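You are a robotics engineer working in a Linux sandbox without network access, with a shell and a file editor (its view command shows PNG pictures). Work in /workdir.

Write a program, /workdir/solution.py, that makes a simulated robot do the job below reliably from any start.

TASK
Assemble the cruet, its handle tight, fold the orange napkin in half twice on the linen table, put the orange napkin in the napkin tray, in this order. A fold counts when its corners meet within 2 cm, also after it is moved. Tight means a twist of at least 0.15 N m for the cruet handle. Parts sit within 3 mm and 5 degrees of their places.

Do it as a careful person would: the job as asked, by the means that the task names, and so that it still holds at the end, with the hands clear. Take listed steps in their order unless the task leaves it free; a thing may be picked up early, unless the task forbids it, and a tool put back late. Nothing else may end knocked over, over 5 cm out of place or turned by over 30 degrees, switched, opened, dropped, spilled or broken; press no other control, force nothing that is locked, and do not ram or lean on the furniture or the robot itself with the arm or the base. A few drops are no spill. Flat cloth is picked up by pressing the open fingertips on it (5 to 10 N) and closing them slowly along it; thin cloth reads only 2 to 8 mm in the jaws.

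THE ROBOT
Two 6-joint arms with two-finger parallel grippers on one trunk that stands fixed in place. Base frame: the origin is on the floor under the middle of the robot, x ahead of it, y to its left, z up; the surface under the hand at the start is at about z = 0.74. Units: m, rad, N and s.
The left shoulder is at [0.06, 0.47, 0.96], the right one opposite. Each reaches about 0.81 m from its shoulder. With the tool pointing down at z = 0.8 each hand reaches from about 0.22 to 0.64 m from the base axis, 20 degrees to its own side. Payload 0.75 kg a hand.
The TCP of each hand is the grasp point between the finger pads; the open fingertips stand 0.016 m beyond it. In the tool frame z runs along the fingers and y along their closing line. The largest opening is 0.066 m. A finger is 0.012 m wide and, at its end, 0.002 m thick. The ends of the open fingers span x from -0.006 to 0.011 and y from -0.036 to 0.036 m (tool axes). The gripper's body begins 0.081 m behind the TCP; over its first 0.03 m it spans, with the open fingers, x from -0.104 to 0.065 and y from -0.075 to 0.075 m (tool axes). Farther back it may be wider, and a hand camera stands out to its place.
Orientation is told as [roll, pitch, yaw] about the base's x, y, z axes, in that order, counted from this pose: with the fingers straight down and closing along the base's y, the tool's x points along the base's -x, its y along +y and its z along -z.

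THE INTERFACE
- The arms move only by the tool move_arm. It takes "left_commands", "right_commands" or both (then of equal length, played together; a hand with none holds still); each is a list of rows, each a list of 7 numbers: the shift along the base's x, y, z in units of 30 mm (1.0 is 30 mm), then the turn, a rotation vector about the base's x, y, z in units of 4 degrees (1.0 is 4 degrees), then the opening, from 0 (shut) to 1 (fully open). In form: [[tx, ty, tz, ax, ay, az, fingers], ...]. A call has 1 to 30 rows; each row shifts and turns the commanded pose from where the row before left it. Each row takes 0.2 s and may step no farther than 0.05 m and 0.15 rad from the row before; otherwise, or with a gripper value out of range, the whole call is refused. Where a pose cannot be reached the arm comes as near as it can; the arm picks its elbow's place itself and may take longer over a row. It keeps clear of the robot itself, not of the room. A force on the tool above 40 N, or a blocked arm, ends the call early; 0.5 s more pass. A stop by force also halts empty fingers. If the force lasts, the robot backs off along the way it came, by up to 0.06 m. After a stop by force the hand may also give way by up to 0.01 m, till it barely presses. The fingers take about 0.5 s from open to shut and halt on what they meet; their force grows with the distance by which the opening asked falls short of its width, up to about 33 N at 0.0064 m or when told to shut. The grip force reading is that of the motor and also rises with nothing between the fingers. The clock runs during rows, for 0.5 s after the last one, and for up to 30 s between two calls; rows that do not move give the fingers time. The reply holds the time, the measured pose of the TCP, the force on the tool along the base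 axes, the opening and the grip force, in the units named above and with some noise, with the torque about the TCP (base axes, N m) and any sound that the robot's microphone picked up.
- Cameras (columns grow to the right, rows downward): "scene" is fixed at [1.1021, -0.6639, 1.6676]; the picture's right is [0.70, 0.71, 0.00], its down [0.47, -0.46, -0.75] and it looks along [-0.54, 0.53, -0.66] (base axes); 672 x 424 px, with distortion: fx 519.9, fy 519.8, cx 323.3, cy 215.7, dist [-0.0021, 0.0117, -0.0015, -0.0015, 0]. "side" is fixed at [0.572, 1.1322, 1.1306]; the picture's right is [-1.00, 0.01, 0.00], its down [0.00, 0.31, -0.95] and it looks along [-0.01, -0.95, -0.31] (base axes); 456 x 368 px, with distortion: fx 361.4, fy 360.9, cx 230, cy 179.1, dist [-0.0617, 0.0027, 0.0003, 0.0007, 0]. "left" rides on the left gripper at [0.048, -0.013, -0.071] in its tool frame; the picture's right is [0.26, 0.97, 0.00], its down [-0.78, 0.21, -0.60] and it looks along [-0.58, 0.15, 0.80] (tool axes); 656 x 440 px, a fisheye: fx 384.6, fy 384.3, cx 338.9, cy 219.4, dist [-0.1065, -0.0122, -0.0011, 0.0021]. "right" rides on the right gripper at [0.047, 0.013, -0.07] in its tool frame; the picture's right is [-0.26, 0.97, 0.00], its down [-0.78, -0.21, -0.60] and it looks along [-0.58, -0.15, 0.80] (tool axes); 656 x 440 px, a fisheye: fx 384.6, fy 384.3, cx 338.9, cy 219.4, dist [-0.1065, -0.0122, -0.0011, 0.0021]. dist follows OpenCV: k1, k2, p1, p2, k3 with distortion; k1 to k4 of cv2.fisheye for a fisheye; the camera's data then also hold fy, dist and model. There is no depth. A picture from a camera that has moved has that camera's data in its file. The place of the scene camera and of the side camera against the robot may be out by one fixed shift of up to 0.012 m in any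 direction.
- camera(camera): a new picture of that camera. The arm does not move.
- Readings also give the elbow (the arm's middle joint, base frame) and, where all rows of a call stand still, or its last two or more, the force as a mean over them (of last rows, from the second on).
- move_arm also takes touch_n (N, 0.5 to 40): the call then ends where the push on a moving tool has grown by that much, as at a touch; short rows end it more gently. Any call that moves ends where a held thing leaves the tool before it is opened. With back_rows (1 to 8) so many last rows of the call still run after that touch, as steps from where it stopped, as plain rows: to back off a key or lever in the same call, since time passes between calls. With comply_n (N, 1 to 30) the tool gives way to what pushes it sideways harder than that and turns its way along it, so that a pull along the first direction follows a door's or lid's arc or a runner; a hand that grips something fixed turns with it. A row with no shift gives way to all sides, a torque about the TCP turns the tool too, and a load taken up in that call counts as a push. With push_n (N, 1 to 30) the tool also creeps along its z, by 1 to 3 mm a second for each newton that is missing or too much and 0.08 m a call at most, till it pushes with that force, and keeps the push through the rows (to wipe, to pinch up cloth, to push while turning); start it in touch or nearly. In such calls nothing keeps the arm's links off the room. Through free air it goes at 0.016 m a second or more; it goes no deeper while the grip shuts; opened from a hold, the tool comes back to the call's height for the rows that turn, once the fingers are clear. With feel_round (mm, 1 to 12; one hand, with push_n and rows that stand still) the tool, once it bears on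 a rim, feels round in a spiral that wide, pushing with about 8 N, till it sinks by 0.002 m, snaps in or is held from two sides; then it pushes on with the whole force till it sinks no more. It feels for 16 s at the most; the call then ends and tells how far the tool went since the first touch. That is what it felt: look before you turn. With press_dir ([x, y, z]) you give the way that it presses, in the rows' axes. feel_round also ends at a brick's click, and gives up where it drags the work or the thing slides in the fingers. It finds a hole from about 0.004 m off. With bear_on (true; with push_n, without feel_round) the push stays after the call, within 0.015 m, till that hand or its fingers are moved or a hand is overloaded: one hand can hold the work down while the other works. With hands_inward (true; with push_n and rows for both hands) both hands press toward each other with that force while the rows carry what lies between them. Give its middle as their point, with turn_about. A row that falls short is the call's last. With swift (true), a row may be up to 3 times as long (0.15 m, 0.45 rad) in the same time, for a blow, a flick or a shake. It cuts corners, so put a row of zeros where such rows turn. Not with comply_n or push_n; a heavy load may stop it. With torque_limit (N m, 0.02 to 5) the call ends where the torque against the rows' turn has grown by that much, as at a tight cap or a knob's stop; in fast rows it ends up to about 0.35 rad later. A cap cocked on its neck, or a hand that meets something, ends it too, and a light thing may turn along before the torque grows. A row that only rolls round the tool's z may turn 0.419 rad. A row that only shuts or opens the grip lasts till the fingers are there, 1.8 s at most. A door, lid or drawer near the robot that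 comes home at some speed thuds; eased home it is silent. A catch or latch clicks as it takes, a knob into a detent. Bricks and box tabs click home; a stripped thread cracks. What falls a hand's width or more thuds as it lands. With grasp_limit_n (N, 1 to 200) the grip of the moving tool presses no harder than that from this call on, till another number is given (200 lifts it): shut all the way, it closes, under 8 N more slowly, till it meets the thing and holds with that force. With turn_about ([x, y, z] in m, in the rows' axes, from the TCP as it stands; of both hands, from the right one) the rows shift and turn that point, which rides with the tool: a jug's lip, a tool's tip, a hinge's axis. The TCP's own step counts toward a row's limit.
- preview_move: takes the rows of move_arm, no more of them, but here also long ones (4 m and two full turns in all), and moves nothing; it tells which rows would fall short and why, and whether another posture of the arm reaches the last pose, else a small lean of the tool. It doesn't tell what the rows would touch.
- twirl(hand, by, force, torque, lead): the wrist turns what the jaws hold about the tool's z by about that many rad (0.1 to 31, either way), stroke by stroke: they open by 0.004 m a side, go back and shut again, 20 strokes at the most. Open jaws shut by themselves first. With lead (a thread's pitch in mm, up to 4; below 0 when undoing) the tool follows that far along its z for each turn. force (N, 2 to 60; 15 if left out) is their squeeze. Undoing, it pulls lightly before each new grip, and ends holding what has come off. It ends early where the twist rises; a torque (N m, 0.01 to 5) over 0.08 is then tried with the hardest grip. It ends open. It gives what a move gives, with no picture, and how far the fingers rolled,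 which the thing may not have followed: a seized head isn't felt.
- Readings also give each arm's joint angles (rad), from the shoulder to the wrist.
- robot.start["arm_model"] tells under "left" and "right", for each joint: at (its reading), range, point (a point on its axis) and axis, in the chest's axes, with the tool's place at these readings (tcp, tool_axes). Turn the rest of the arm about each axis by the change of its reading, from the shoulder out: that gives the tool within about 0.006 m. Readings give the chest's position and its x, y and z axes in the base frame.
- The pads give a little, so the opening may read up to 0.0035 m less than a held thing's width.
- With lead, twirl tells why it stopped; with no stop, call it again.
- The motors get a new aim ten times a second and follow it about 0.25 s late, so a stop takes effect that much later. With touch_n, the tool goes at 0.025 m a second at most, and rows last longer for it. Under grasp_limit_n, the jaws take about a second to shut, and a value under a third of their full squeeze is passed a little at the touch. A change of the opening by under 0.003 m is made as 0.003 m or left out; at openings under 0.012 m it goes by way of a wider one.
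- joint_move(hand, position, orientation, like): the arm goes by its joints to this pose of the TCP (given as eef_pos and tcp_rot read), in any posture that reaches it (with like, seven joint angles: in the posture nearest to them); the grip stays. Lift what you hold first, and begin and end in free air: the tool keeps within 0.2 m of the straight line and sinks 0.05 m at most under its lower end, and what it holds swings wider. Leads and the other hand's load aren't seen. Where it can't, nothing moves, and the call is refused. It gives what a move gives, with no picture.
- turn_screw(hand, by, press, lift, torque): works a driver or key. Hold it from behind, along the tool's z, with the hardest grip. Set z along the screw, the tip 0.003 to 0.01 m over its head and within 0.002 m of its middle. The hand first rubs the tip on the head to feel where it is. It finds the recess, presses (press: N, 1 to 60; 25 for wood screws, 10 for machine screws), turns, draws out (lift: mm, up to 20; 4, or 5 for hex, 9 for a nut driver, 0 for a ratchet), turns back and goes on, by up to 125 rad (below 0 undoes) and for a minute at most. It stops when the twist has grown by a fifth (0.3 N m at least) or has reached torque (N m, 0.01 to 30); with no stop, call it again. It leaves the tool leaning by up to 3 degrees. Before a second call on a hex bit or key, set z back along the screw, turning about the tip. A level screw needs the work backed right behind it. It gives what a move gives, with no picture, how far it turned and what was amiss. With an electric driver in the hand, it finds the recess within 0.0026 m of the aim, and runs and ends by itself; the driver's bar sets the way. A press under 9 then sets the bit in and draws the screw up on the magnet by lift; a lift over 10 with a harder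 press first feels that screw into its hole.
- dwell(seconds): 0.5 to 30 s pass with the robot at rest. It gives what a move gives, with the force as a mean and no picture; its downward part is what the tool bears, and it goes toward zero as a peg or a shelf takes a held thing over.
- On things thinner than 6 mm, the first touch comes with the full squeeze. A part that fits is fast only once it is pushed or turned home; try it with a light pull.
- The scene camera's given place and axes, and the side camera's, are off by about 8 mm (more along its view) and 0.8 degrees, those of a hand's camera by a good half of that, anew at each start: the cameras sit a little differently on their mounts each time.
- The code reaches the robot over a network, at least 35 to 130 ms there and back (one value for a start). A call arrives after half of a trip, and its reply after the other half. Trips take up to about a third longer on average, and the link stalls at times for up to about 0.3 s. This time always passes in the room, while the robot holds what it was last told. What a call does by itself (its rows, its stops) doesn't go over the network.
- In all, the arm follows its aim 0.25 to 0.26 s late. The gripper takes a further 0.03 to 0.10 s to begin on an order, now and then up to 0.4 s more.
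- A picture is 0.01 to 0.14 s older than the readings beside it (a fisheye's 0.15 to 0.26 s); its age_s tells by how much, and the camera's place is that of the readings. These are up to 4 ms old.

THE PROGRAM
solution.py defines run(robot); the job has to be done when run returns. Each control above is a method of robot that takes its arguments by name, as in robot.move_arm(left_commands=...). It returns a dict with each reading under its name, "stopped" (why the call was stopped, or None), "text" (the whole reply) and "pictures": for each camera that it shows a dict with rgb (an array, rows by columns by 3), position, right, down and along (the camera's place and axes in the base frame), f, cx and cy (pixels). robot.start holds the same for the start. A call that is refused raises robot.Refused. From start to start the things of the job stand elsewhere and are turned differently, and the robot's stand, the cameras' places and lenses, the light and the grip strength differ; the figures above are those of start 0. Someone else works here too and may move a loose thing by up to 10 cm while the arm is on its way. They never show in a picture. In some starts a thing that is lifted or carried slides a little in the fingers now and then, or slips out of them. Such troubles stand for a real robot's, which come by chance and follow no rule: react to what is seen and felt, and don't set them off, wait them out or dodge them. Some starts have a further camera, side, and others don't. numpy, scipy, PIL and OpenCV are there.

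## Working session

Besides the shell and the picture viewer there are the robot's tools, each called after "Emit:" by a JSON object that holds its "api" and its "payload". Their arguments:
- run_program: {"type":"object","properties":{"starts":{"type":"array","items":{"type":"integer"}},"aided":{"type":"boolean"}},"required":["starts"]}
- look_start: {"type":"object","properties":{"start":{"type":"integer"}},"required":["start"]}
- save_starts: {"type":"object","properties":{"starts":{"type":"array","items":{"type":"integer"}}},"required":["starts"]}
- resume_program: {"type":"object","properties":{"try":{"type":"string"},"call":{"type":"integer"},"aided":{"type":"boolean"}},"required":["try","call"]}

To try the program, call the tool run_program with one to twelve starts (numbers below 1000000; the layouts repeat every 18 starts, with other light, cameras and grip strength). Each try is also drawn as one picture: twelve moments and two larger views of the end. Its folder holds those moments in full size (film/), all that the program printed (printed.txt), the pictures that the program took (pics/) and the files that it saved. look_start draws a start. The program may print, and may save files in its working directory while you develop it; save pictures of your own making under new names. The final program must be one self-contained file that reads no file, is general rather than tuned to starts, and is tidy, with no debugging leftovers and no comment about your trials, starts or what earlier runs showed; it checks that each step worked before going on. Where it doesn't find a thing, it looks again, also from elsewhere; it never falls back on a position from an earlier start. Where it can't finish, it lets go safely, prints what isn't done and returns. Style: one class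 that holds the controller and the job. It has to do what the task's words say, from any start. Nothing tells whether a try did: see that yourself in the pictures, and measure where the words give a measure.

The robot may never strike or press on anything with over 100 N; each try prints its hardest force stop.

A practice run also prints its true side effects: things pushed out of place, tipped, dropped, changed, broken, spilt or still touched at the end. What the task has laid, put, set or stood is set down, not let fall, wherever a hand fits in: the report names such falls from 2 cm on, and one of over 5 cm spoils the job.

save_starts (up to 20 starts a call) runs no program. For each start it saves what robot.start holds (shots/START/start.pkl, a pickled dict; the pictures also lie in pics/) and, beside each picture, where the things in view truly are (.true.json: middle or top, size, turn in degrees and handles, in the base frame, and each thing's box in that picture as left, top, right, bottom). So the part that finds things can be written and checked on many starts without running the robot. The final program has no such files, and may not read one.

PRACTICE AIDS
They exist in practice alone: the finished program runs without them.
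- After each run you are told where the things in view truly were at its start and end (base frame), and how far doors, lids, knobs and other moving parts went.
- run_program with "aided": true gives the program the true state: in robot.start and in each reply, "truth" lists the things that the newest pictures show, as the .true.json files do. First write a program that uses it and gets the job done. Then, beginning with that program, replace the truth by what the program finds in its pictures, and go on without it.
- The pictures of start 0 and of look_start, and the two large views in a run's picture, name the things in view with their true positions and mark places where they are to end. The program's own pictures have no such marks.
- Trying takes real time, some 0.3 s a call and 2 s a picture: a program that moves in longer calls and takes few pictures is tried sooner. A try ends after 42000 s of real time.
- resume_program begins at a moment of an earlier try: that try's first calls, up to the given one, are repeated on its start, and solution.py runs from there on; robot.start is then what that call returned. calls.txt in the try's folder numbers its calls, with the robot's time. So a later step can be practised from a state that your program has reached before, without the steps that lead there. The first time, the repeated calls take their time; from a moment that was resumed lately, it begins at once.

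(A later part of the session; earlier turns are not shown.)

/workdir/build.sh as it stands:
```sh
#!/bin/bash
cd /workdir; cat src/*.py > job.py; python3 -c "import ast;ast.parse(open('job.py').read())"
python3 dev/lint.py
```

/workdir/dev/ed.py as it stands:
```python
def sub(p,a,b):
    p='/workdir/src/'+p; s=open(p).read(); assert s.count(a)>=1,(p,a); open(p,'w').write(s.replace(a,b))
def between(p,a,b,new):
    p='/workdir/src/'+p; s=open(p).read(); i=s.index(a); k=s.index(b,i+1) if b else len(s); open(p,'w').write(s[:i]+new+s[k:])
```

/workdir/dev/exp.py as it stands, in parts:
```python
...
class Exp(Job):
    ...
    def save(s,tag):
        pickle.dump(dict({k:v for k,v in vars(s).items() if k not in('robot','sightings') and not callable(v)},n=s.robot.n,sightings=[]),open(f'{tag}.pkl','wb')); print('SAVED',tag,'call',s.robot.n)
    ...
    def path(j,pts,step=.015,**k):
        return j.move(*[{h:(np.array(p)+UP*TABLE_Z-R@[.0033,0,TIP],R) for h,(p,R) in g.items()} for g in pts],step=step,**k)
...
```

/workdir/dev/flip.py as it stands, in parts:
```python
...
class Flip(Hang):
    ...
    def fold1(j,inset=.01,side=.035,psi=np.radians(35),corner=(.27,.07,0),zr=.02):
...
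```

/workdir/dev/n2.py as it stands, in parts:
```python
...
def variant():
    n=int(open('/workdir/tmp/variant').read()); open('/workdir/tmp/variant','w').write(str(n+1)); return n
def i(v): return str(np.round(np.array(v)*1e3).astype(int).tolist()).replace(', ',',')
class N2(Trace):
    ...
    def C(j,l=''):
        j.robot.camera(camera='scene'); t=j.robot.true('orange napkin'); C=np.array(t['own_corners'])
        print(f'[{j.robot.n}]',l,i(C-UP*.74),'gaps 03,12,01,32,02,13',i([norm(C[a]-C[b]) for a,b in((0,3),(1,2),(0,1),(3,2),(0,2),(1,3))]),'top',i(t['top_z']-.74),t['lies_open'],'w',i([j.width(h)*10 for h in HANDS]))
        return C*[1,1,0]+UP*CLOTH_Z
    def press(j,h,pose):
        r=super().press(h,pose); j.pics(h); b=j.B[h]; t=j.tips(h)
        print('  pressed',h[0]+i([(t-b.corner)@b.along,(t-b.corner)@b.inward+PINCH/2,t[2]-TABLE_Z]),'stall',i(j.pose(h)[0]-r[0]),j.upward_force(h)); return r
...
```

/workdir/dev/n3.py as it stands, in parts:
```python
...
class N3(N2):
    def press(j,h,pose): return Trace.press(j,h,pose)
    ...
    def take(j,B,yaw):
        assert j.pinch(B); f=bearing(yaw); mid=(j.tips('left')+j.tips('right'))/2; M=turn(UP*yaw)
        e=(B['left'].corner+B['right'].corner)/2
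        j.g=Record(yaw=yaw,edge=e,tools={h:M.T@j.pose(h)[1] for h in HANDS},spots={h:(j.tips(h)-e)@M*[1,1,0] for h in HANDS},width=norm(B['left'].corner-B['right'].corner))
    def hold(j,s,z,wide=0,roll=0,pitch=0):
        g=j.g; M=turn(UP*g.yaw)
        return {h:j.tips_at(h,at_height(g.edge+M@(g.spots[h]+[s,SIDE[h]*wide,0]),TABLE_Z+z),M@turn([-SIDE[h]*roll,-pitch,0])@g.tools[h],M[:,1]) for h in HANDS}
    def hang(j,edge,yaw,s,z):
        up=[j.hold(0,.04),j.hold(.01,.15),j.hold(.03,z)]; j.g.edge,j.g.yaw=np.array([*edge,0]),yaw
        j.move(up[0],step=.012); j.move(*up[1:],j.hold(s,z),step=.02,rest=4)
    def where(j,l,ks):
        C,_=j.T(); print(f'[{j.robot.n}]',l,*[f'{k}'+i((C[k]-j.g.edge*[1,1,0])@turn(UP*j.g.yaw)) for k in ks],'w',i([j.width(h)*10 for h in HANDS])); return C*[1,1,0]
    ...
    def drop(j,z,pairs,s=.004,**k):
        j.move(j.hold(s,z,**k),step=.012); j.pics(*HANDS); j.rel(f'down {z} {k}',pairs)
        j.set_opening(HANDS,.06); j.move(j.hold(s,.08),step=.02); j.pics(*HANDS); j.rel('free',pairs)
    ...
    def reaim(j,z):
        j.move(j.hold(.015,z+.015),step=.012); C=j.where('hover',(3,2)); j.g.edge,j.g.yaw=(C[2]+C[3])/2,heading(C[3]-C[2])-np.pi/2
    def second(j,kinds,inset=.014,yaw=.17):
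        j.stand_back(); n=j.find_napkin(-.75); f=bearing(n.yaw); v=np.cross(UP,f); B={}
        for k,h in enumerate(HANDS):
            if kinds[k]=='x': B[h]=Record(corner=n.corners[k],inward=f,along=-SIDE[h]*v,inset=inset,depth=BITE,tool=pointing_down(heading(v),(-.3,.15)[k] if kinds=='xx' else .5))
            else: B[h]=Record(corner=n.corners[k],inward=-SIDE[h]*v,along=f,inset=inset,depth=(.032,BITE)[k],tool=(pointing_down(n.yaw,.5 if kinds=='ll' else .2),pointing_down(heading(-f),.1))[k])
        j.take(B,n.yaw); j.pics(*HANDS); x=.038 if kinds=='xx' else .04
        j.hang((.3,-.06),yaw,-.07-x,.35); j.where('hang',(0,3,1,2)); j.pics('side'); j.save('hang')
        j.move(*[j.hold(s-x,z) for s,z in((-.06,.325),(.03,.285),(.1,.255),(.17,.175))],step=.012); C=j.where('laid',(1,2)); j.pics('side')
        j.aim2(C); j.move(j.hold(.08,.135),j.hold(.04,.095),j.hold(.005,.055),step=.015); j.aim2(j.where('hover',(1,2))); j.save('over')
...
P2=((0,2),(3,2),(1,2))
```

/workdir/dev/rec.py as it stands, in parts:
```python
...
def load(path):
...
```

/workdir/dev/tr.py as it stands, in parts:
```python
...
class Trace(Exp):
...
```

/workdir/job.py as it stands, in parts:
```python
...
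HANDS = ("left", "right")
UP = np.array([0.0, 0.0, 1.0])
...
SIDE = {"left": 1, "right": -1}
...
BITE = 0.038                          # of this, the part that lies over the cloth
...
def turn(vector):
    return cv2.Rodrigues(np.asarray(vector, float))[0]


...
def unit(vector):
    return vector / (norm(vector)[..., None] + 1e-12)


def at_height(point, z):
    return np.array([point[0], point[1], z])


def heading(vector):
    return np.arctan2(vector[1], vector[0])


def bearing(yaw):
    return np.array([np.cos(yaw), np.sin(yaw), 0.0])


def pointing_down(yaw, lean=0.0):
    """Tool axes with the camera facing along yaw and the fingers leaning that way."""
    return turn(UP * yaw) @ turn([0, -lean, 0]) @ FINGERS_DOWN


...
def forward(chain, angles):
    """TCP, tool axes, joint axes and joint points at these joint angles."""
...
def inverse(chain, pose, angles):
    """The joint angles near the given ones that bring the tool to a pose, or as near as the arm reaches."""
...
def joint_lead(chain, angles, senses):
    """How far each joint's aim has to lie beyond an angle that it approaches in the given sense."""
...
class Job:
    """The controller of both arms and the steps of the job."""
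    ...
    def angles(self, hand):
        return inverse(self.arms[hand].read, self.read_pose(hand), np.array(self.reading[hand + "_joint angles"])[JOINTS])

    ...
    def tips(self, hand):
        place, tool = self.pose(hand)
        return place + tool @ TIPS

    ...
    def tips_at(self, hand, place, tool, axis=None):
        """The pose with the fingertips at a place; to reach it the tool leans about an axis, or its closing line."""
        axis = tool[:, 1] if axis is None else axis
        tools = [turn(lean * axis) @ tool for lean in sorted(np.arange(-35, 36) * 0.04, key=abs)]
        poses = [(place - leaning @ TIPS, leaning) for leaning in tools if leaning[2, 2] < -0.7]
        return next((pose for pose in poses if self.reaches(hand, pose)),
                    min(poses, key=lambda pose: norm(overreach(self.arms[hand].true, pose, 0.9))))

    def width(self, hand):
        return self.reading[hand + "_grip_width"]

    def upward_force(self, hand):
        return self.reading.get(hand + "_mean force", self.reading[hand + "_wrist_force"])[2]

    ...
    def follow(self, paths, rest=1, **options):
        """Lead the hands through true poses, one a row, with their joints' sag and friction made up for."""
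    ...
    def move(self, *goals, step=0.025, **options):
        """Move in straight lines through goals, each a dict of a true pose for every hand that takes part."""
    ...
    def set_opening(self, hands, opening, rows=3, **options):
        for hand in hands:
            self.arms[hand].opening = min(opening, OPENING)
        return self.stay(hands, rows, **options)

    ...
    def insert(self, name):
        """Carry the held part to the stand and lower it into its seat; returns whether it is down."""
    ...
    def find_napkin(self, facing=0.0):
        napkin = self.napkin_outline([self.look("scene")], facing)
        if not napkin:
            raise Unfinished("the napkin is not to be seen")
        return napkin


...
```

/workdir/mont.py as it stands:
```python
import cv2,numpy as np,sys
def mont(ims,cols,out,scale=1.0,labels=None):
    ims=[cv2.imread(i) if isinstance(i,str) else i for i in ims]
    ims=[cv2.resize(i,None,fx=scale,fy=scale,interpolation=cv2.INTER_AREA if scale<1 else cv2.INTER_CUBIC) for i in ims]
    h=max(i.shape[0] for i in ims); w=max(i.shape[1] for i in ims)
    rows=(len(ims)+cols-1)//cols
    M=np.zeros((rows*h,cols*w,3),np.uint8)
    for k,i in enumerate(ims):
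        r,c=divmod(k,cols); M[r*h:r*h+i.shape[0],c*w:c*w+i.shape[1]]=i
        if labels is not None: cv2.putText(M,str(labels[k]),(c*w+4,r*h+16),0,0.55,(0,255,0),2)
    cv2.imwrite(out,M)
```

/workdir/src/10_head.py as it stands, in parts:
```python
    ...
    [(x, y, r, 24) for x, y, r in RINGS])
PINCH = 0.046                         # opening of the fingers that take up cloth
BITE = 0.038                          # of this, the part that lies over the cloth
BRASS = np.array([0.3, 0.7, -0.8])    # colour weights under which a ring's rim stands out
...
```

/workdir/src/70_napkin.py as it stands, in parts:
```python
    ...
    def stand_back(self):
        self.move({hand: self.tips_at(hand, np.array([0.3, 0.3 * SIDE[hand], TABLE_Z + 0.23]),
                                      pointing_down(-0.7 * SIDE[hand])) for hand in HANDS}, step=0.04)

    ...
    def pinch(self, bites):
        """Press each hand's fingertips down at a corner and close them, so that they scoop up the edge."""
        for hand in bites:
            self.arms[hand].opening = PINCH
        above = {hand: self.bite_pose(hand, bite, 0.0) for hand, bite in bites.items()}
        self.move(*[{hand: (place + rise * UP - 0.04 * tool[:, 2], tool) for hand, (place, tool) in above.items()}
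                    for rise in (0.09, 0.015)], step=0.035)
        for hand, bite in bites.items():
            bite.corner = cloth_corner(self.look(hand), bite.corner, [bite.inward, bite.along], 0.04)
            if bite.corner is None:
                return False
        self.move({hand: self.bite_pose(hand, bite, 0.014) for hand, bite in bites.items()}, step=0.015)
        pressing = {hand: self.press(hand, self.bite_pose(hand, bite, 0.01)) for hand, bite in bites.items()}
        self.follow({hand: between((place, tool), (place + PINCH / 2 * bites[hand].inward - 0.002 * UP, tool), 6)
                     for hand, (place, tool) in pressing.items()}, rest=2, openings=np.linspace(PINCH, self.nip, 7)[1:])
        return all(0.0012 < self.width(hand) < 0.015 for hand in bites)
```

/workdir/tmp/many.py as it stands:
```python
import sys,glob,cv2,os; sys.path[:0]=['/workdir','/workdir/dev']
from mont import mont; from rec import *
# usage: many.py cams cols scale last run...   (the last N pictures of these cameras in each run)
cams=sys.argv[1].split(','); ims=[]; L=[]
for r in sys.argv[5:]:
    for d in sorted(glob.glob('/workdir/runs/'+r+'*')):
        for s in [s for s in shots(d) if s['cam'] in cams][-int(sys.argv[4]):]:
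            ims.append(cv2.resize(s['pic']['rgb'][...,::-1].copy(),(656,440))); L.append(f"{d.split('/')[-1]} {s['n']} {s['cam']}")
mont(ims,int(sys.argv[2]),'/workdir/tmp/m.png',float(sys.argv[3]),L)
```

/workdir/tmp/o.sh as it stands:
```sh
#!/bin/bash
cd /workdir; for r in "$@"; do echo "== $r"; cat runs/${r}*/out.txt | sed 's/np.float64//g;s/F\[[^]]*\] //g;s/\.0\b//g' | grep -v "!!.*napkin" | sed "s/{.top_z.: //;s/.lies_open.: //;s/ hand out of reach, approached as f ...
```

View /workdir/tmp/m.png

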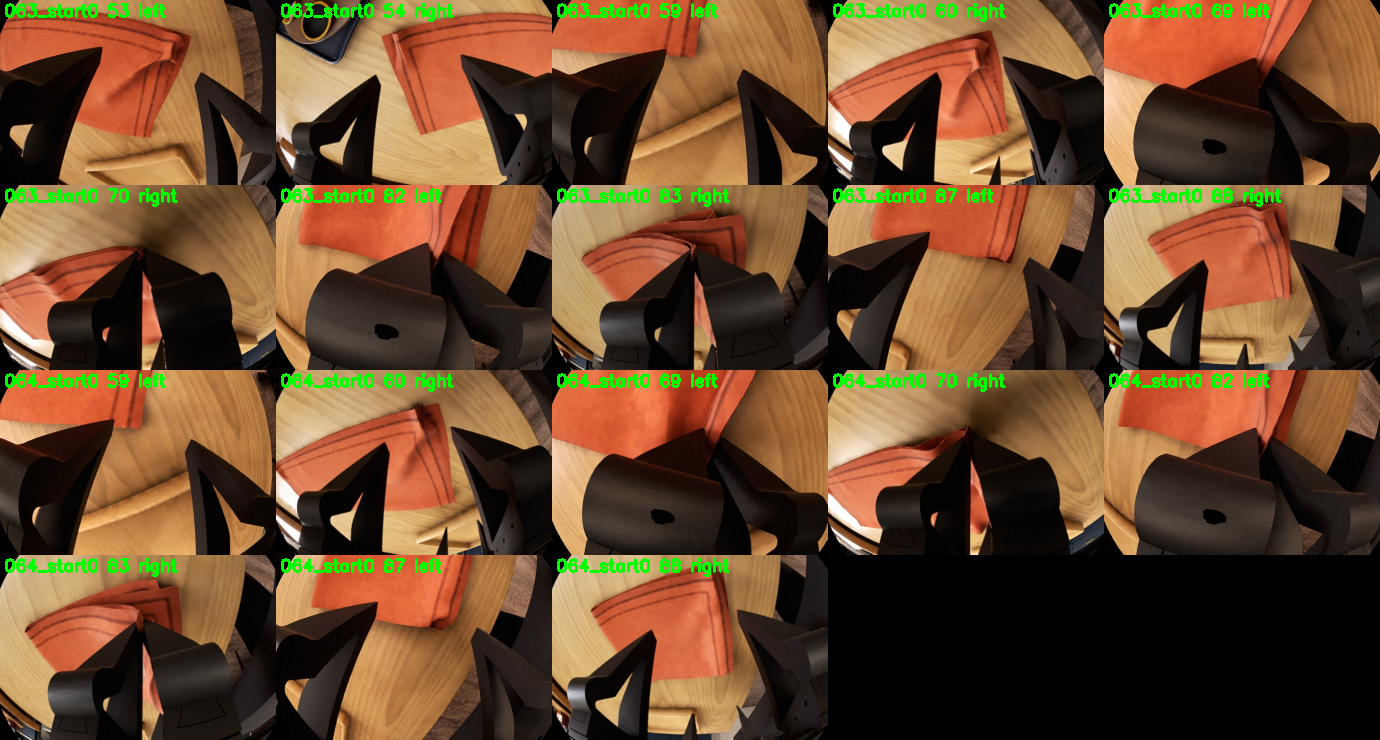

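```bash
cd /workdir
cat tmp/zz.py | head -20; python3 tmp/zz.py 4 340 064:74:236,-149,776:.07 064:77:288,-144,745:.07 063:74:243,-145,773:.07 063:77:300,-140,745:.07 059:80:235,-157,770:.07 059:83:290,-140,745:.07 064:83:288,-144,745:.05 063:83:300,-140,745:.05
```

```text
import sys,glob,cv2; sys.path[:0]=['/workdir','/workdir/dev']
from off import *
# zz.py cols size  run:call:x,y,z(mm, z above table):half ...
W=int(sys.argv[2]); ims=[];L=[]; cache={}
for a in sys.argv[3:]:
    r,n,c,half=a.split(':'); d=glob.glob('/workdir/runs/'+r+'*')[0]
    if d not in cache: cache[d]={s['n']:s for s in shots(d)}
    p=cache[d][int(n)]['pic']; c=np.array([float(x) for x in c.split(',')])/1000+[0,0,.74]
    v=Record(place=np.array(p['position']),axes=np.array([p['right'],p['down'],p['along']]).T,dist=np.array(p['dist']),fisheye=p.get('model')=='fisheye',focal=p['f'],centre=np.array([p['cx'],p['cy']]))
    u=project(v,c); k=W/2/(float(half)/1000/norm(c-v.place)*p['f'])
    ims.append(cv2.warpAffine(p['rgb'][...,::-1].copy(),np.array([[k,0,W/2-k*u[0]],[0,k,W*.37-k*u[1]]]),(W,int(W*.75)),flags=cv2.INTER_CUBIC)); L.append(r+' '+n)
mont(ims,int(sys.argv[1]),'/workdir/tmp/m.png',1,L)
```

View /workdir/tmp/m.png

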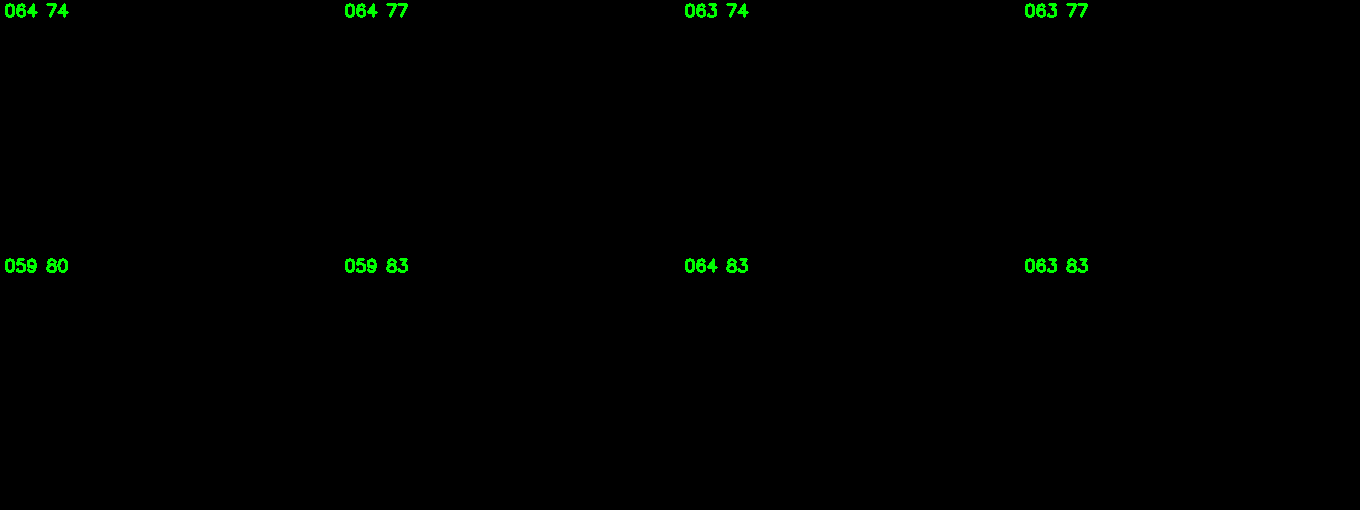

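```bash
cd /workdir && python3 tmp/zz.py 4 340 064:74:236,-120,60:110 064:77:308,-110,5:110 063:74:243,-120,60:110 063:77:320,-110,5:110 059:80:235,-120,60:110 059:83:310,-110,5:110 064:83:298,-134,5:50 063:83:310,-130,5:50
```

```text
(no output)
```

View /workdir/tmp/m.png

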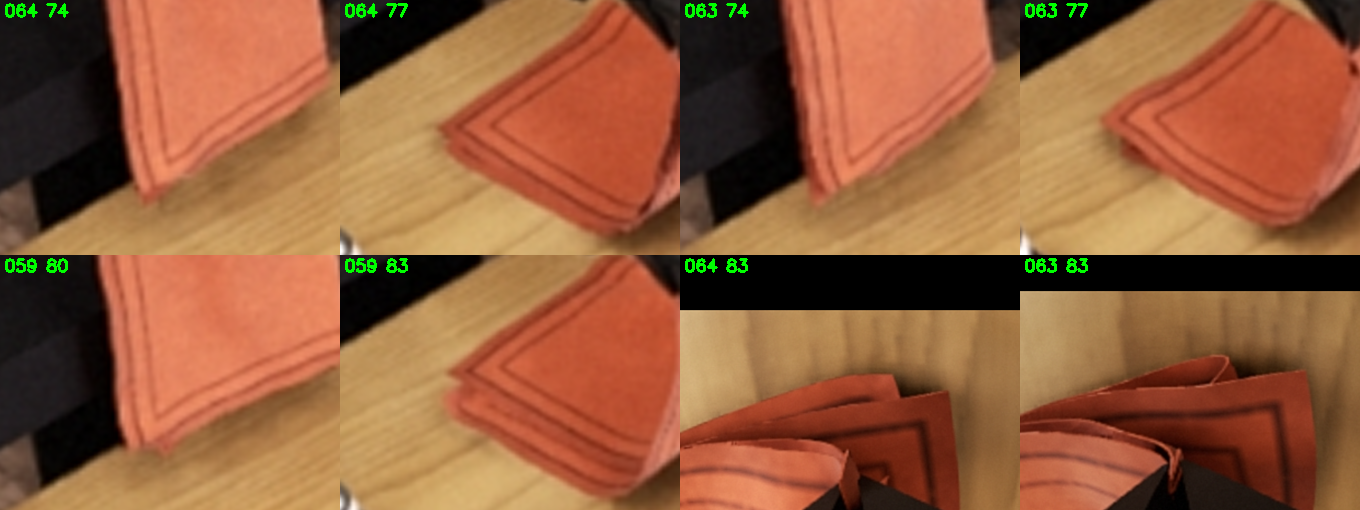

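```bash
cd /workdir
python3 - <<'EOF'
import sys; sys.path.insert(0,'/workdir/dev')
from ed import *
sub('70_napkin.py','self.nip','0')
EOF
./build.sh
cat > tmp/add.py <<'EOF'
    def firstx(j,inset=.011,depth=BITE):
        j.stand_back(); n=j.find_napkin(); f=bearing(n.yaw); v=np.cross(UP,f)
        j.take({h:Record(corner=n.corners[k],inward=f,along=-SIDE[h]*v,inset=inset,depth=depth,tool=pointing_down(heading(-SIDE[h]*v))) for k,h in enumerate(HANDS)},n.yaw)
        j.hang((.385,-.08),np.radians(47),-.045,.35); j.where('hang',(3,2))
        j.move(*[j.hold(s-.038,z) for s,z in((0,.325),(.06,.285),(.11,.255),(.18,.175))],step=.012); C=j.where('laid',(3,2))
        j.g.edge,j.g.yaw=(C[2]+C[3])/2,heading(C[3]-C[2])-np.pi/2
        j.move(j.hold(.08,.135),j.hold(.04,.095),step=.015); j.save('over')
EOF
sed -i '/^    def aim2/r tmp/add.py' dev/n3.py
cat > solution.py <<'EOF'
import sys; sys.path[:0]=['/workdir/dev']
from n3 import *
def run(robot):
    P=((0,3),(1,2))
    if variant(): j=N3(robot,'065_start0/fold1'); j.second('ll',.009); j.drop(.04,P2,s=0)
    else:
        j=N3(robot,'009_start0/survey'); j.firstx(.008,.039); j.reaim(.04); j.drop(.04,P,s=-.01); j.save('fold1')
        j.second('xx',.011); j.drop(.04,P2,s=-.008)
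    j.save('fold2')
EOF
echo 0 > tmp/variant
```

```text
(no output)
```

Emit:
{"api": "resume_program", "payload": {"try": "009_start0", "call": 25, "aided": true}}

```text
start 0: the program ran to its end; ended at 113 s after 64 calls; force stops 0; side effects: none; picture: runs/065_start0/film.png
truly, at the start (base frame, m): salt pot middle [0.355, -0.272, 0.775], turned -90.0 degrees; pepper pot middle [0.355, -0.342, 0.775], turned -90.0 degrees; oregano pot middle [0.433, -0.45, 0.775], turned -90.0 degrees; mustard pot middle [0.352, -0.418, 0.775], turned -90.0 degrees; cruet column middle [0.5, -0.45, 0.771], turned -90.0 degrees; cruet handle middle [0.55, -0.42, 0.764], turned -90.0 degrees; orange napkin middle [0.452, 0.001, 0.741], its own corners [[0.273, 0.178, 0.741], [0.278, -0.178, 0.741], [0.629, -0.172, 0.741], [0.625, 0.174, 0.741]], 98% lying open; linen table top [0.545, -0.02, 0.74], turned -90.0 degrees; napkin tray top [0.445, 0.32, 0.745], turned -90.0 degrees; cruet tray middle [0.445, -0.36, 0.746], turned -90.0 degrees; cruet stand middle [0.489, -0.324, 0.783], turned -90.0 degrees; napkin tray middle [0.445, 0.32, 0.755], turned -90.0 degrees
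truly, at the end (base frame, m): salt pot middle [0.355, -0.272, 0.775], turned -90.0 degrees; pepper pot middle [0.355, -0.342, 0.775], turned -90.0 degrees; oregano pot middle [0.433, -0.45, 0.775], turned -90.0 degrees; mustard pot middle [0.352, -0.418, 0.775], turned -90.0 degrees; cruet column middle [0.5, -0.45, 0.771], turned -90.0 degrees; cruet handle middle [0.55, -0.42, 0.764], turned -90.0 degrees; orange napkin middle [0.337, 0.004, 0.746], its own corners [[0.226, -0.075, 0.745], [0.289, -0.125, 0.753], [0.236, -0.047, 0.741], [0.351, 0.068, 0.75]], 30% lying open; linen table top [0.545, -0.02, 0.74], turned -90.0 degrees; napkin tray top [0.445, 0.32, 0.745], turned -90.0 degrees; napkin tray middle [0.445, 0.32, 0.755], turned -90.0 degrees; cruet stand middle [0.489, -0.324, 0.783], turned -90.0 degrees; cruet tray middle [0.445, -0.36, 0.746], turned -90.0 degrees
```

```bash
cd /workdir && tmp/o.sh 065; python3 tmp/many.py left,right 4 .5 12 065
```

```text
== 065
  pinch True l seen[-1,2] shut[13,37] w0.0064 F13.91 g5.1 r seen[-2,-4] shut[15,38] w0.0069 F12.78 g7.3
[41] hang 3[-11,177,28] 2[7,-176,21] w [18,18]
  !! [42] bread plate (1050 -45 824) -> (1050 -45 809) 0 tilt 0
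[43] laid 3[6,183,1] 2[11,-166,1] w [18,18]
SAVED over call 44
[46] hover 3[0,176,1] 2[0,-175,1] w [18,16]
[50] down 0.04 {} 0-3[29,-9,43] 1-2[31,8,40] top 57
[55] free 0-3[3,-6,1] 1-2[3,0,10] top 21
SAVED fold1 call 55
  pinch True l seen[11,-8] shut[11,42] w0.0077 F10.58 g3.7 r seen[-2,1] shut[15,33] w0.0098 F-2.55 g31.9
[74] hang 0[-78,-78,369] 3[-113,102,239] 1[-63,-49,18] 2[-34,5,1] w [24,96]
SAVED hang call 75
[77] laid 1[-24,-61,13] 2[-61,23,1] w [24,96]
[80] hover 1[21,-122,13] 2[-19,-37,1] w [24,96]
SAVED over call 80
[84] down 0.04 {} 0-2[40,-42,58] 3-2[132,94,9] 1-2[39,-86,12] top 67
[89] free 0-2[-15,-26,4] 3-2[133,94,9] 1-2[39,-86,12] top 35
SAVED fold2 call 89
```

View /workdir/tmp/m.png

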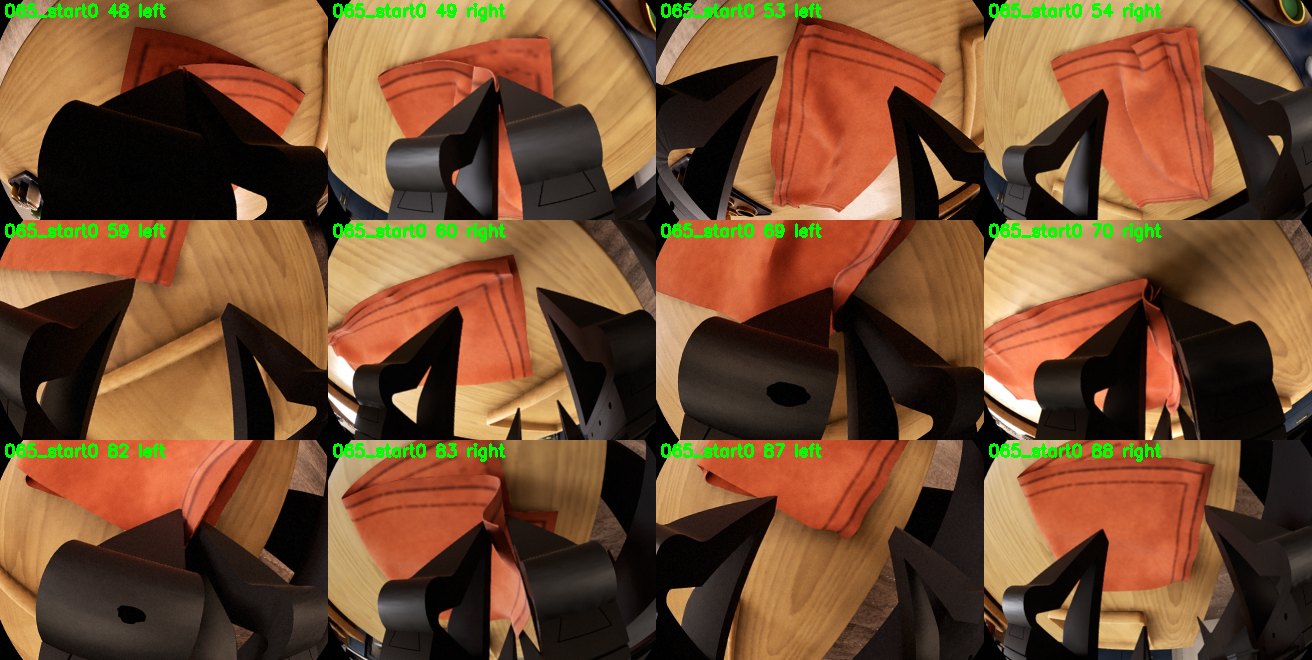

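```bash
cd /workdir
sed -i 's/^PINCH = 0.046 /PINCH = 0.056 /; s/^BITE = 0.038 /BITE = 0.046 /' src/10_head.py; ./build.sh
sed -i '/def press(j,h,pose): return Trace.press/d; s/def second(j,kinds,inset=.014,yaw=.17)/def second(j,kinds,inset=.014,BITE=BITE,yaw=.17)/' dev/n3.py; sed -i 's/r=super().press(h,pose); j.pics(h);/r=super().press(h,pose);/' dev/n2.py
cat > solution.py <<'EOF'
import sys; sys.path[:0]=['/workdir/dev']
from n3 import *
def run(robot):
    P=((0,3),(1,2))
    if variant(): j=N3(robot,'065_start0/fold1')
    else:
        j=N3(robot,'009_start0/survey'); j.firstx(.008,.046); j.reaim(.04); j.drop(.04,P,s=-.012); j.save('fold1')
    j.second('xx',.011,.048); j.drop(.04,P2,s=-.012); j.save('fold2')
EOF
echo 0 > tmp/variant
```

```text
(no output)
```

Emit:
{"api": "resume_program", "payload": {"try": "009_start0", "call": 25, "aided": true}}

```text
start 0: the program crashed; ended at 74 s after 35 calls; force stops 0; side effects: none; picture: runs/066_start0/film.png
truly, at the start (base frame, m): salt pot middle [0.355, -0.272, 0.775], turned -90.0 degrees; pepper pot middle [0.355, -0.342, 0.775], turned -90.0 degrees; oregano pot middle [0.433, -0.45, 0.775], turned -90.0 degrees; mustard pot middle [0.352, -0.418, 0.775], turned -90.0 degrees; cruet column middle [0.5, -0.45, 0.771], turned -90.0 degrees; cruet handle middle [0.55, -0.42, 0.764], turned -90.0 degrees; orange napkin middle [0.452, 0.001, 0.741], its own corners [[0.273, 0.178, 0.741], [0.278, -0.178, 0.741], [0.629, -0.172, 0.741], [0.625, 0.174, 0.741]], 98% lying open; linen table top [0.545, -0.02, 0.74], turned -90.0 degrees; napkin tray top [0.445, 0.32, 0.745], turned -90.0 degrees; cruet tray middle [0.445, -0.36, 0.746], turned -90.0 degrees; cruet stand middle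 [0.489, -0.324, 0.783], turned -90.0 degrees; napkin tray middle [0.445, 0.32, 0.755], turned -90.0 degrees
truly, at the end (base frame, m): salt pot middle [0.355, -0.272, 0.775], turned -90.0 degrees; pepper pot middle [0.355, -0.342, 0.775], turned -90.0 degrees; oregano pot middle [0.433, -0.45, 0.775], turned -90.0 degrees; mustard pot middle [0.352, -0.418, 0.775], turned -90.0 degrees; cruet column middle [0.5, -0.45, 0.771], turned -90.0 degrees; cruet handle middle [0.55, -0.42, 0.764], turned -90.0 degrees; orange napkin middle [0.476, -0.028, 0.743], its own corners [[0.299, 0.01, 0.741], [0.546, -0.193, 0.741], [0.56, -0.197, 0.741], [0.292, 0.033, 0.741]], 47% lying open; linen table top [0.545, -0.02, 0.74], turned -90.0 degrees; napkin tray top [0.445, 0.32, 0.745], turned -90.0 degrees; napkin tray middle [0.445, 0.32, 0.755], turned -90.0 degrees; cruet stand middle [0.489, -0.324, 0.783], turned -90.0 degrees; cruet tray middle [0.445, -0.36, 0.746], turned -90.0 degrees
Traceback (most recent call last):
  File "solution.py", line 8, in run
    j.second('xx',.011,.048); j.drop(.04,P2,s=-.012); j.save('fold2')
    ~~~~~~~~^^^^^^^^^^^^^^^^
  File "/workdir/dev/n3.py", line 48, in second
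    j.take(B,n.yaw); j.pics(*HANDS); x=.038 if kinds=='xx' else .04
    ~~~~~~^^^^^^^^^
  File "/workdir/dev/n3.py", line 10, in take
    assert j.pinch(B); f=bearing(yaw); mid=(j.tips('left')+j.tips('right'))/2; M=turn(UP*yaw)
           ~~~~~~~^^^
AssertionError
```

Emit:
{"api": "resume_program", "payload": {"try": "065_start0", "call": 55, "aided": true}}

```text
start 0: the program ran to its end; ended at 113 s after 34 calls; force stops 0; side effects: none; picture: runs/067_start0/film.png
truly, at the start (base frame, m): salt pot middle [0.355, -0.272, 0.775], turned -90.0 degrees; pepper pot middle [0.355, -0.342, 0.775], turned -90.0 degrees; oregano pot middle [0.433, -0.45, 0.775], turned -90.0 degrees; mustard pot middle [0.352, -0.418, 0.775], turned -90.0 degrees; cruet column middle [0.5, -0.45, 0.771], turned -90.0 degrees; cruet handle middle [0.55, -0.42, 0.764], turned -90.0 degrees; orange napkin middle [0.452, 0.001, 0.741], its own corners [[0.273, 0.178, 0.741], [0.278, -0.178, 0.741], [0.629, -0.172, 0.741], [0.625, 0.174, 0.741]], 98% lying open; linen table top [0.545, -0.02, 0.74], turned -90.0 degrees; napkin tray top [0.445, 0.32, 0.745], turned -90.0 degrees; cruet tray middle [0.445, -0.36, 0.746], turned -90.0 degrees; cruet stand middle [0.489, -0.324, 0.783], turned -90.0 degrees; napkin tray middle [0.445, 0.32, 0.755], turned -90.0 degrees
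truly, at the end (base frame, m): salt pot middle [0.355, -0.272, 0.775], turned -90.0 degrees; pepper pot middle [0.355, -0.342, 0.775], turned -90.0 degrees; oregano pot middle [0.433, -0.45, 0.775], turned -90.0 degrees; mustard pot middle [0.352, -0.418, 0.775], turned -90.0 degrees; cruet column middle [0.5, -0.45, 0.771], turned -90.0 degrees; cruet handle middle [0.55, -0.42, 0.764], turned -90.0 degrees; orange napkin middle [0.374, -0.031, 0.743], its own corners [[0.292, -0.11, 0.742], [0.317, -0.128, 0.746], [0.302, -0.122, 0.745], [0.281, -0.113, 0.741]], 28% lying open; linen table top [0.545, -0.02, 0.74], turned -90.0 degrees; napkin tray top [0.445, 0.32, 0.745], turned -90.0 degrees; cruet stand middle [0.489, -0.324, 0.783], turned -90.0 degrees; cruet tray middle [0.445, -0.36, 0.746], turned -90.0 degrees; napkin tray middle [0.445, 0.32, 0.755], turned -90.0 degrees
```

```bash
cd /workdir && tmp/o.sh 066 067; python3 tmp/many.py left,right 5 .42 10 066 067
```

```text
== 066
  pressed l[7,46,-2] stall [1,0,4] 13.7
  pressed r[8,46,1] stall [-1,0,5] 14.1
  pinch True l seen[-1,2] shut[13,43] w0.0018 F12.46 g21.4 r seen[-3,-4] shut[15,45] w0.0018 F12.83 g9.2
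[41] hang 3[-7,152,24] 2[-5,-195,42] w [18,18]
  !! [42] bread plate (1050 -45 824) -> (1050 -45 809) 0 tilt 0
[43] laid 3[15,145,1] 2[38,-205,1] w [18,18]
SAVED over call 44
[46] hover 3[4,175,1] 2[-5,-178,1] w [18,18]
[50] down 0.04 {} 0-3[32,-12,41] 1-2[33,19,46] top 61
[55] free 0-3[-13,-20,0] 1-2[-6,13,0] top 28
SAVED fold1 call 55
  pinch False l seen[10,-5] shut[3,5] w0.0563 F2.7 g0.2 r no corner
== 067
  pressed l[11,49,0] stall [1,0,4] 10.5
  pressed r[12,48,2] stall [0,1,5] 8.9
  pinch True l seen[11,-8] shut[12,50] w0.0027 F9.76 g8.4 r seen[-2,0] shut[13,42] w0.0022 F-3.67 g33
[74] hang 0[-66,-69,359] 3[-72,-69,333] 1[-62,-60,35] 2[-75,-68,32] w [24,22]
SAVED hang call 75
[77] laid 1[7,-65,13] 2[-9,-59,11] w [24,22]
[80] hover 1[7,-84,10] 2[-7,-78,9] w [24,22]
SAVED over call 80
[84] down 0.04 {} 0-2[37,7,42] 3-2[30,8,16] 1-2[14,-6,1] top 73
[89] free 0-2[-8,14,-3] 3-2[-19,12,-4] 1-2[14,-8,1] top 16
SAVED fold2 call 89
```

View /workdir/tmp/m.png

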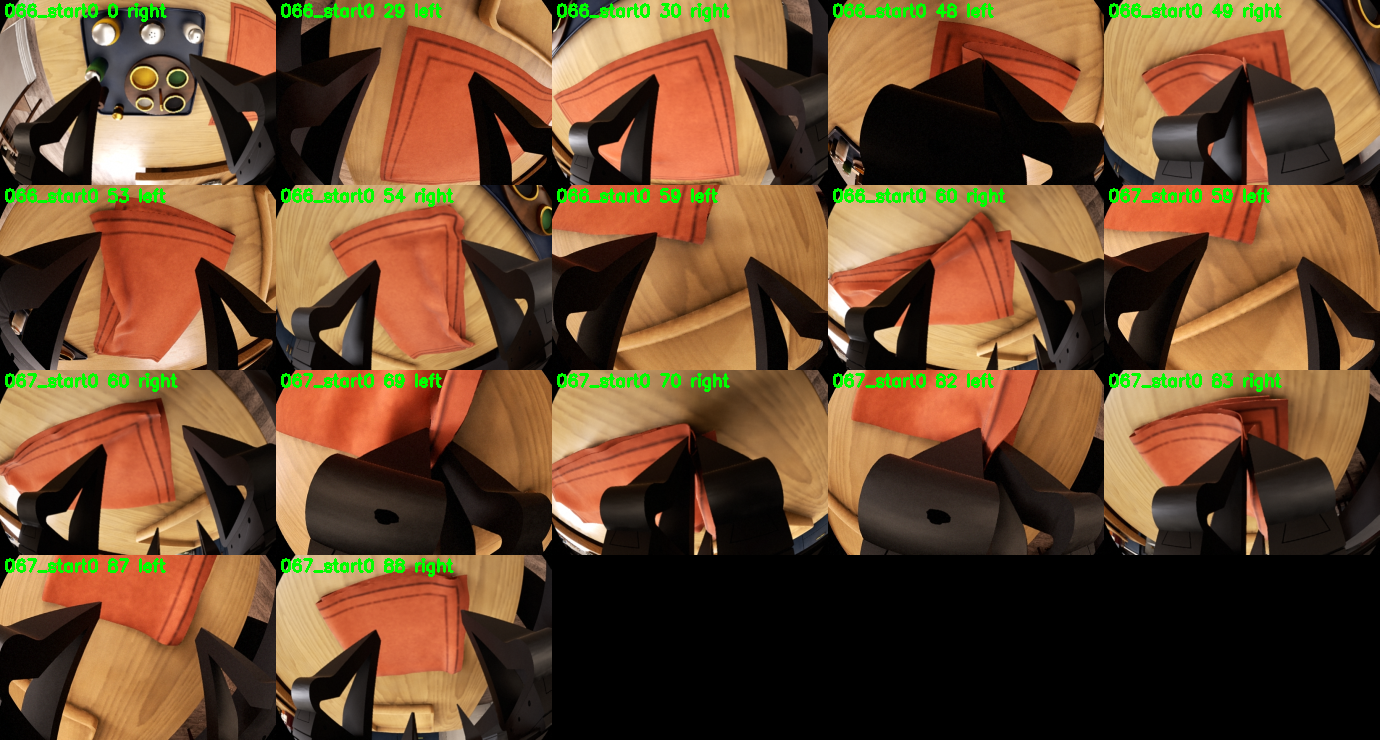

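```bash
cd /workdir
sed -n '/^def forward/,/^def between/p' src/20_geom.py; cat dev/rec.py | head -40
```

```text
def forward(chain, angles):
    """TCP, tool axes, joint axes and joint points at these joint angles."""
    spin, shift, axes, points = np.eye(3), np.zeros(3), [], []
    for axis, point, angle in zip(chain.axes, chain.points, angles - chain.rest):
        axes.append(spin @ axis)
        points.append(spin @ point + shift)
        step = turn(axis * angle)
        shift, spin = shift + spin @ (point - step @ point), spin @ step
    return spin @ chain.tcp + shift, spin @ chain.tool, np.array(axes), np.array(points)


def overreach(chain, pose, stretch):
    """By how much a pose takes the wrist beyond a share of the arm's length."""
    shoulder, elbow, wrist = chain.points[[1, 2, 4]]
    way = pose[0] + pose[1] @ chain.tool.T @ (wrist - chain.tcp) - shoulder
    return unit(way) * max(0.0, norm(way) - stretch * (norm(elbow - shoulder) + norm(wrist - elbow)))


def inverse(chain, pose, angles):
    """The joint angles near the given ones that bring the tool to a pose, or as near as the arm reaches."""
    pose = pose[0] - overreach(chain, pose, 0.993), pose[1]
    for _ in range(30):
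        tcp, tool, axes, points = forward(chain, angles)
        error = np.r_[pose[0] - tcp, turn_vector(pose[1] @ tool.T)]
        if np.abs(error).max() < 1e-6:
            break
        slope = np.c_[np.cross(axes, tcp - points), axes].T
        angles = angles + np.clip(np.linalg.solve(slope.T @ slope + 1e-5 * np.eye(6), slope.T @ error), -0.2, 0.2)
    return angles


def with_errors(chain, errors):
    """A chain with offsets of its six joints, a shift of its tool at rest and a tilt of its base."""
    bent = Record(**{**vars(chain), "rest": chain.rest - errors[:6]})
    tilt = turn([*errors[9:11], 0])
    shift = chain.tcp + errors[6:9] - tilt @ forward(bent, chain.rest)[0]
    return Record(rest=bent.rest, points=chain.points @ tilt.T + shift, axes=chain.axes @ tilt.T,
                  tcp=tilt @ chain.tcp + shift, tool=tilt @ chain.tool)


def joint_lead(chain, angles, senses):
    """How far each joint's aim has to lie beyond an angle that it approaches in the given sense."""
    tcp, tool, axes, points = forward(chain, angles)

    def lever(mass):
        return (np.cross(mass - points, -UP) * axes).sum(1)

    load = (lever(tcp + tool @ [0.005, 0, -0.107]) + lever(points[4]) * [0, 0.33, 0.33, 0, 0, 0]
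            + lever(points[2]) * [0, 1.24, 0, 0, 0, 0])
    return senses * (FRICTION + FRICTION_BY_LEVER * np.abs(load)) - SAG * load


def between(start, end, count):
"""dev-only recorder around robot"""
import pickle, time, numpy as np
class Rec:
    def __init__(s,robot):
        s._r=robot; s.start=robot.start; s.Refused=robot.Refused; s.f=open('log.pkl','wb'); s.n=0
        s.truth=robot.start.get('truth'); s._d(('start',{},robot.start))
    def _d(s,x):
        pickle.dump(x,s.f); s.f.flush()
    def note(s,k,v=None): s._d(('note',{'k':k},v))
    def true(s,name):
        for t in s.truth or []:
            if t['name']==name and 'centre' in t: return t
    def __getattr__(s,name):
        fn=getattr(s._r,name)
        def call(**kw):
            r=fn(**kw); s.n+=1
            if r.get('truth'): s.truth=r['truth']
            q={k:v for k,v in r.items() if k!='arm_model'}; q['n']=s.n
            if q.get('pictures'):
                import cv2
                q['pictures']={c:dict(p,rgb=cv2.imencode('.png',p['rgb'])[1]) for c,p in q['pictures'].items()}
            s._d((name,kw,q)); return r
        return call
def load(path):
    import cv2,glob,os
    if isinstance(path,int): path=glob.glob(f'/workdir/runs/{path:03d}_*')[0]
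    out=[]
    with open(os.path.join(path,'log.pkl'),'rb') as f:
        while True:
            try: x=pickle.load(f)
            except Exception: break
            if x[0]!='note':
                for p in (x[2].get('pictures') or {}).values():
                    if p['rgb'].ndim<3: p['rgb']=cv2.imdecode(p['rgb'],1)
            out.append(x)
    return out
def shots(path,cam=None):
    """(picture, last readings, truth, call number, camera)"""
    last=None; out=[]
    for name,kw,r in load(path):
```

```bash
cd /workdir && cat > tmp/stiff.py <<'EOF'
import sys,pickle,glob; sys.path[:0]=['/workdir','/workdir/dev']
from job import *; from rec import load
np.set_printoptions(precision=2,suppress=True,linewidth=200)
D=[]
for run,st in ((56,'009_start0/survey'),(58,'009_start0/survey'),(63,'009_start0/survey'),(65,'009_start0/survey'),(66,'009_start0/survey'),(67,'065_start0/fold1'),(60,'056_start0/fold1')):
    j=Job.__new__(Job); vars(j).update(pickle.load(open(f'/workdir/runs/{st}.pkl','rb')))
    for name,kw,r in load(run):
        if name!='move_arm': continue
        j.reading=r
        for h in HANDS:
            a=j.arms[h]
            if h+'_commands' not in kw: continue
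            for row in kw[h+'_commands']: a.aim=a.aim[0]+np.array(row[:3])*.03,turn(np.radians(4)*np.array(row[3:6]))@a.aim[1]
            q=j.angles(h); qa=inverse(a.read,a.aim,q); tcp,tool,ax,pt=forward(a.read,q)
            tau=np.cross(ax,tcp-pt)@r[h+'_wrist_force']+ax@r[h+'_wrist_torque']; y=qa-q-joint_lead(a.read,q,np.zeros(6))
            D.append((y,tau))
            if run in(66,67) and j.tips(h)[2]<.745: print(run,r['n'],h[0],'tips',(j.tips(h)*1e3).round(1),'y',(y*1e3).round(),'fr',((joint_lead(a.read,q,np.ones(6))-joint_lead(a.read,q,np.zeros(6)))*1e3).round(),'F',r[h+'_wrist_force'])
Y,T=map(np.array,zip(*D))
for k in range(6):
    p=np.polyfit(Y[:,k],T[:,k],1); print(k,p,np.std(T[:,k]-np.polyval(p,Y[:,k])).round(3),np.std(T[:,k]).round(3))
EOF
python3 tmp/stiff.py
```

```text
66 33 l tips [287.6 169.7 738.1] y [-3. 14.  3. -0. -2. -1.] fr [ 4. 12.  7.  3.  2.  6.] F [0.4, -2.1, 2.7]
66 34 l tips [287.7 169.6 737.8] y [-2. 25.  2. -4. -9.  4.] fr [ 4. 12.  7.  3.  2.  6.] F [-1.6, 1.5, 13.7]
66 36 r tips [ 293.2 -169.8  741.2] y [ 6. 22.  5. -9. -8. 10.] fr [ 4. 12.  7.  3.  2.  6.] F [0.4, -1.1, 10.2]
66 37 r tips [ 293.2 -169.8  741.2] y [  5.  27.   4.  -7. -11.   8.] fr [ 4. 12.  7.  3.  2.  6.] F [-0.6, -1.6, 14.1]
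66 38 l tips [312.7 163.7 737.6] y [-17.  27.  -3.  -1.  -6.  -4.] fr [ 4. 13.  7.  3.  2.  6.] F [-7.1, 5.2, 12.9]
66 38 r tips [ 319.9 -163.4  741.2] y [-19.  30.  -8.   3.   2.  -9.] fr [ 4. 13.  7.  3.  2.  6.] F [-8.2, -5.0, 12.4]
67 63 l tips [371.3 140.3 740.4] y [-3. 20. -9.  0. -2. -1.] fr [ 4. 15.  8.  5.  3.  6.] F [-6.8, 5.1, 7.8]
67 64 l tips [371.5 140.2 740.4] y [-1. 25. -8.  0. -8. -2.] fr [ 4. 15.  8.  5.  3.  6.] F [-7.8, 5.4, 10.5]
67 66 r tips [272.8  45.  742. ] y [ 5. 24. -9. -1. -7.  4.] fr [ 4. 17. 10.  3.  3.  6.] F [-6.5, -17.9, 8.7]
67 67 r tips [272.8  45.2 742. ] y [  5.  24.  -5.  -3. -14.   7.] fr [ 4. 17. 10.  3.  3.  6.] F [-7.0, -18.3, 8.9]
67 68 l tips [392.1 119.6 740.7] y [  2.  31. -10.  -4.   1.   5.] fr [ 4. 15.  9.  5.  2.  6.] F [-7.5, 7.0, 10.9]
67 68 r tips [290.2  31.2 743.2] y [-13.  -7.  20.   4. -12. -14.] fr [ 4. 17. 10.  3.  3.  6.] F [3.9, 13.9, -3.2]
0 [-53.31  -0.05] 0.38 0.486
1 [-87.29   0.43] 1.603 1.975
2 [-192.72    0.02] 1.932 2.568
3 [-0.07 -0.03] 0.181 0.181
4 [-74.77   0.29] 1.804 1.852
5 [-0.26 -0.01] 0.097 0.097
```

```bash
cd /workdir
cat > tmp/add.py <<'EOF'
    def trial(j,h,ks,f,a,tool,tilt,grow,depth=.047,inset=.012,ff=1):
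        C,_=j.T(); c=at_height(f*min(C[k]@f for k in ks)+a*max(C[k]@a for k in ks),TABLE_Z); ax=np.cross(f,UP); M=np.array([f,a,UP]).T
        j.B={h:Record(corner=c,along=a,inward=f)}; j.arms[h].opening=PINCH
        def P(o,z,off=0): return j.tips_at(h,c+a*inset+f*(depth-o/2)+UP*z+off,turn(ax*(tilt+grow*(1-o/PINCH)))@tool)
        j.move({h:P(PINCH,.04)},{h:P(PINCH,.014)}); p,R=Trace.press(j,h,P(PINCH,.01)); t0=j.tips(h); z=(p+R@TIPS)[2]-TABLE_Z
        off=(t0-c-a*inset-f*(depth-PINCH/2))*[1,1,0]+ff*(.003*f-.003*unit((c-[.06,.47*SIDE[h],0])*[1,1,0])); O=np.linspace(PINCH,0,8)
        j.follow({h:[P(o,z,off) for o in O]},rest=3,openings=O); t1=j.tips(h); w=j.width(h); F=j.upward_force(h)
        j.move({h:P(0,.04)},step=.012); D,_=j.T(); t2=j.tips(h)-UP*.74; j.set_opening([h],.06); E,top=j.T()
        print(h[0],tilt,grow,'drift',i((t1-t0-f*PINCH/2)@M),'w',round(w*1e4),'F',round(F),'held',*[i((D[k]-t2)@M) for k in ks],'free',*[i((E[k]-t2*[1,1,0])@M) for k in ks])
EOF
sed -i '/^    def aim2/r tmp/add.py' dev/n3.py
cat > solution.py <<'EOF'
import sys; sys.path[:0]=['/workdir/dev']
from n3 import *
def run(robot):
    if variant():
        j=N3(robot,'009_start0/survey'); j.stand_back(); f=np.array([1.,0,0]); v=np.cross(UP,f)
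        for tg in((.035,0),(.0,.14),(.02,.07),(-.02,.14),(.05,.07),(0,0),(.08,0)):
            for k,h in enumerate(HANDS): j.trial(h,[k],f,-SIDE[h]*v,pointing_down(heading(-SIDE[h]*v)),*tg)
    else:
        j=N3(robot,'065_start0/fold1'); j.stand_back(); f=bearing(-.75); v=np.cross(UP,f)
        for tg in((.01,.14),(.035,.07),(.035,0),(.035,.14),(-.015,.14),(.06,0),(.06,.07),(.01,.07),(.09,.07),(.01,0)): j.trial('right',[0,3],f,v,pointing_down(heading(v),.15),*tg)
EOF
echo 0 > tmp/variant
```

```text
(no output)
```

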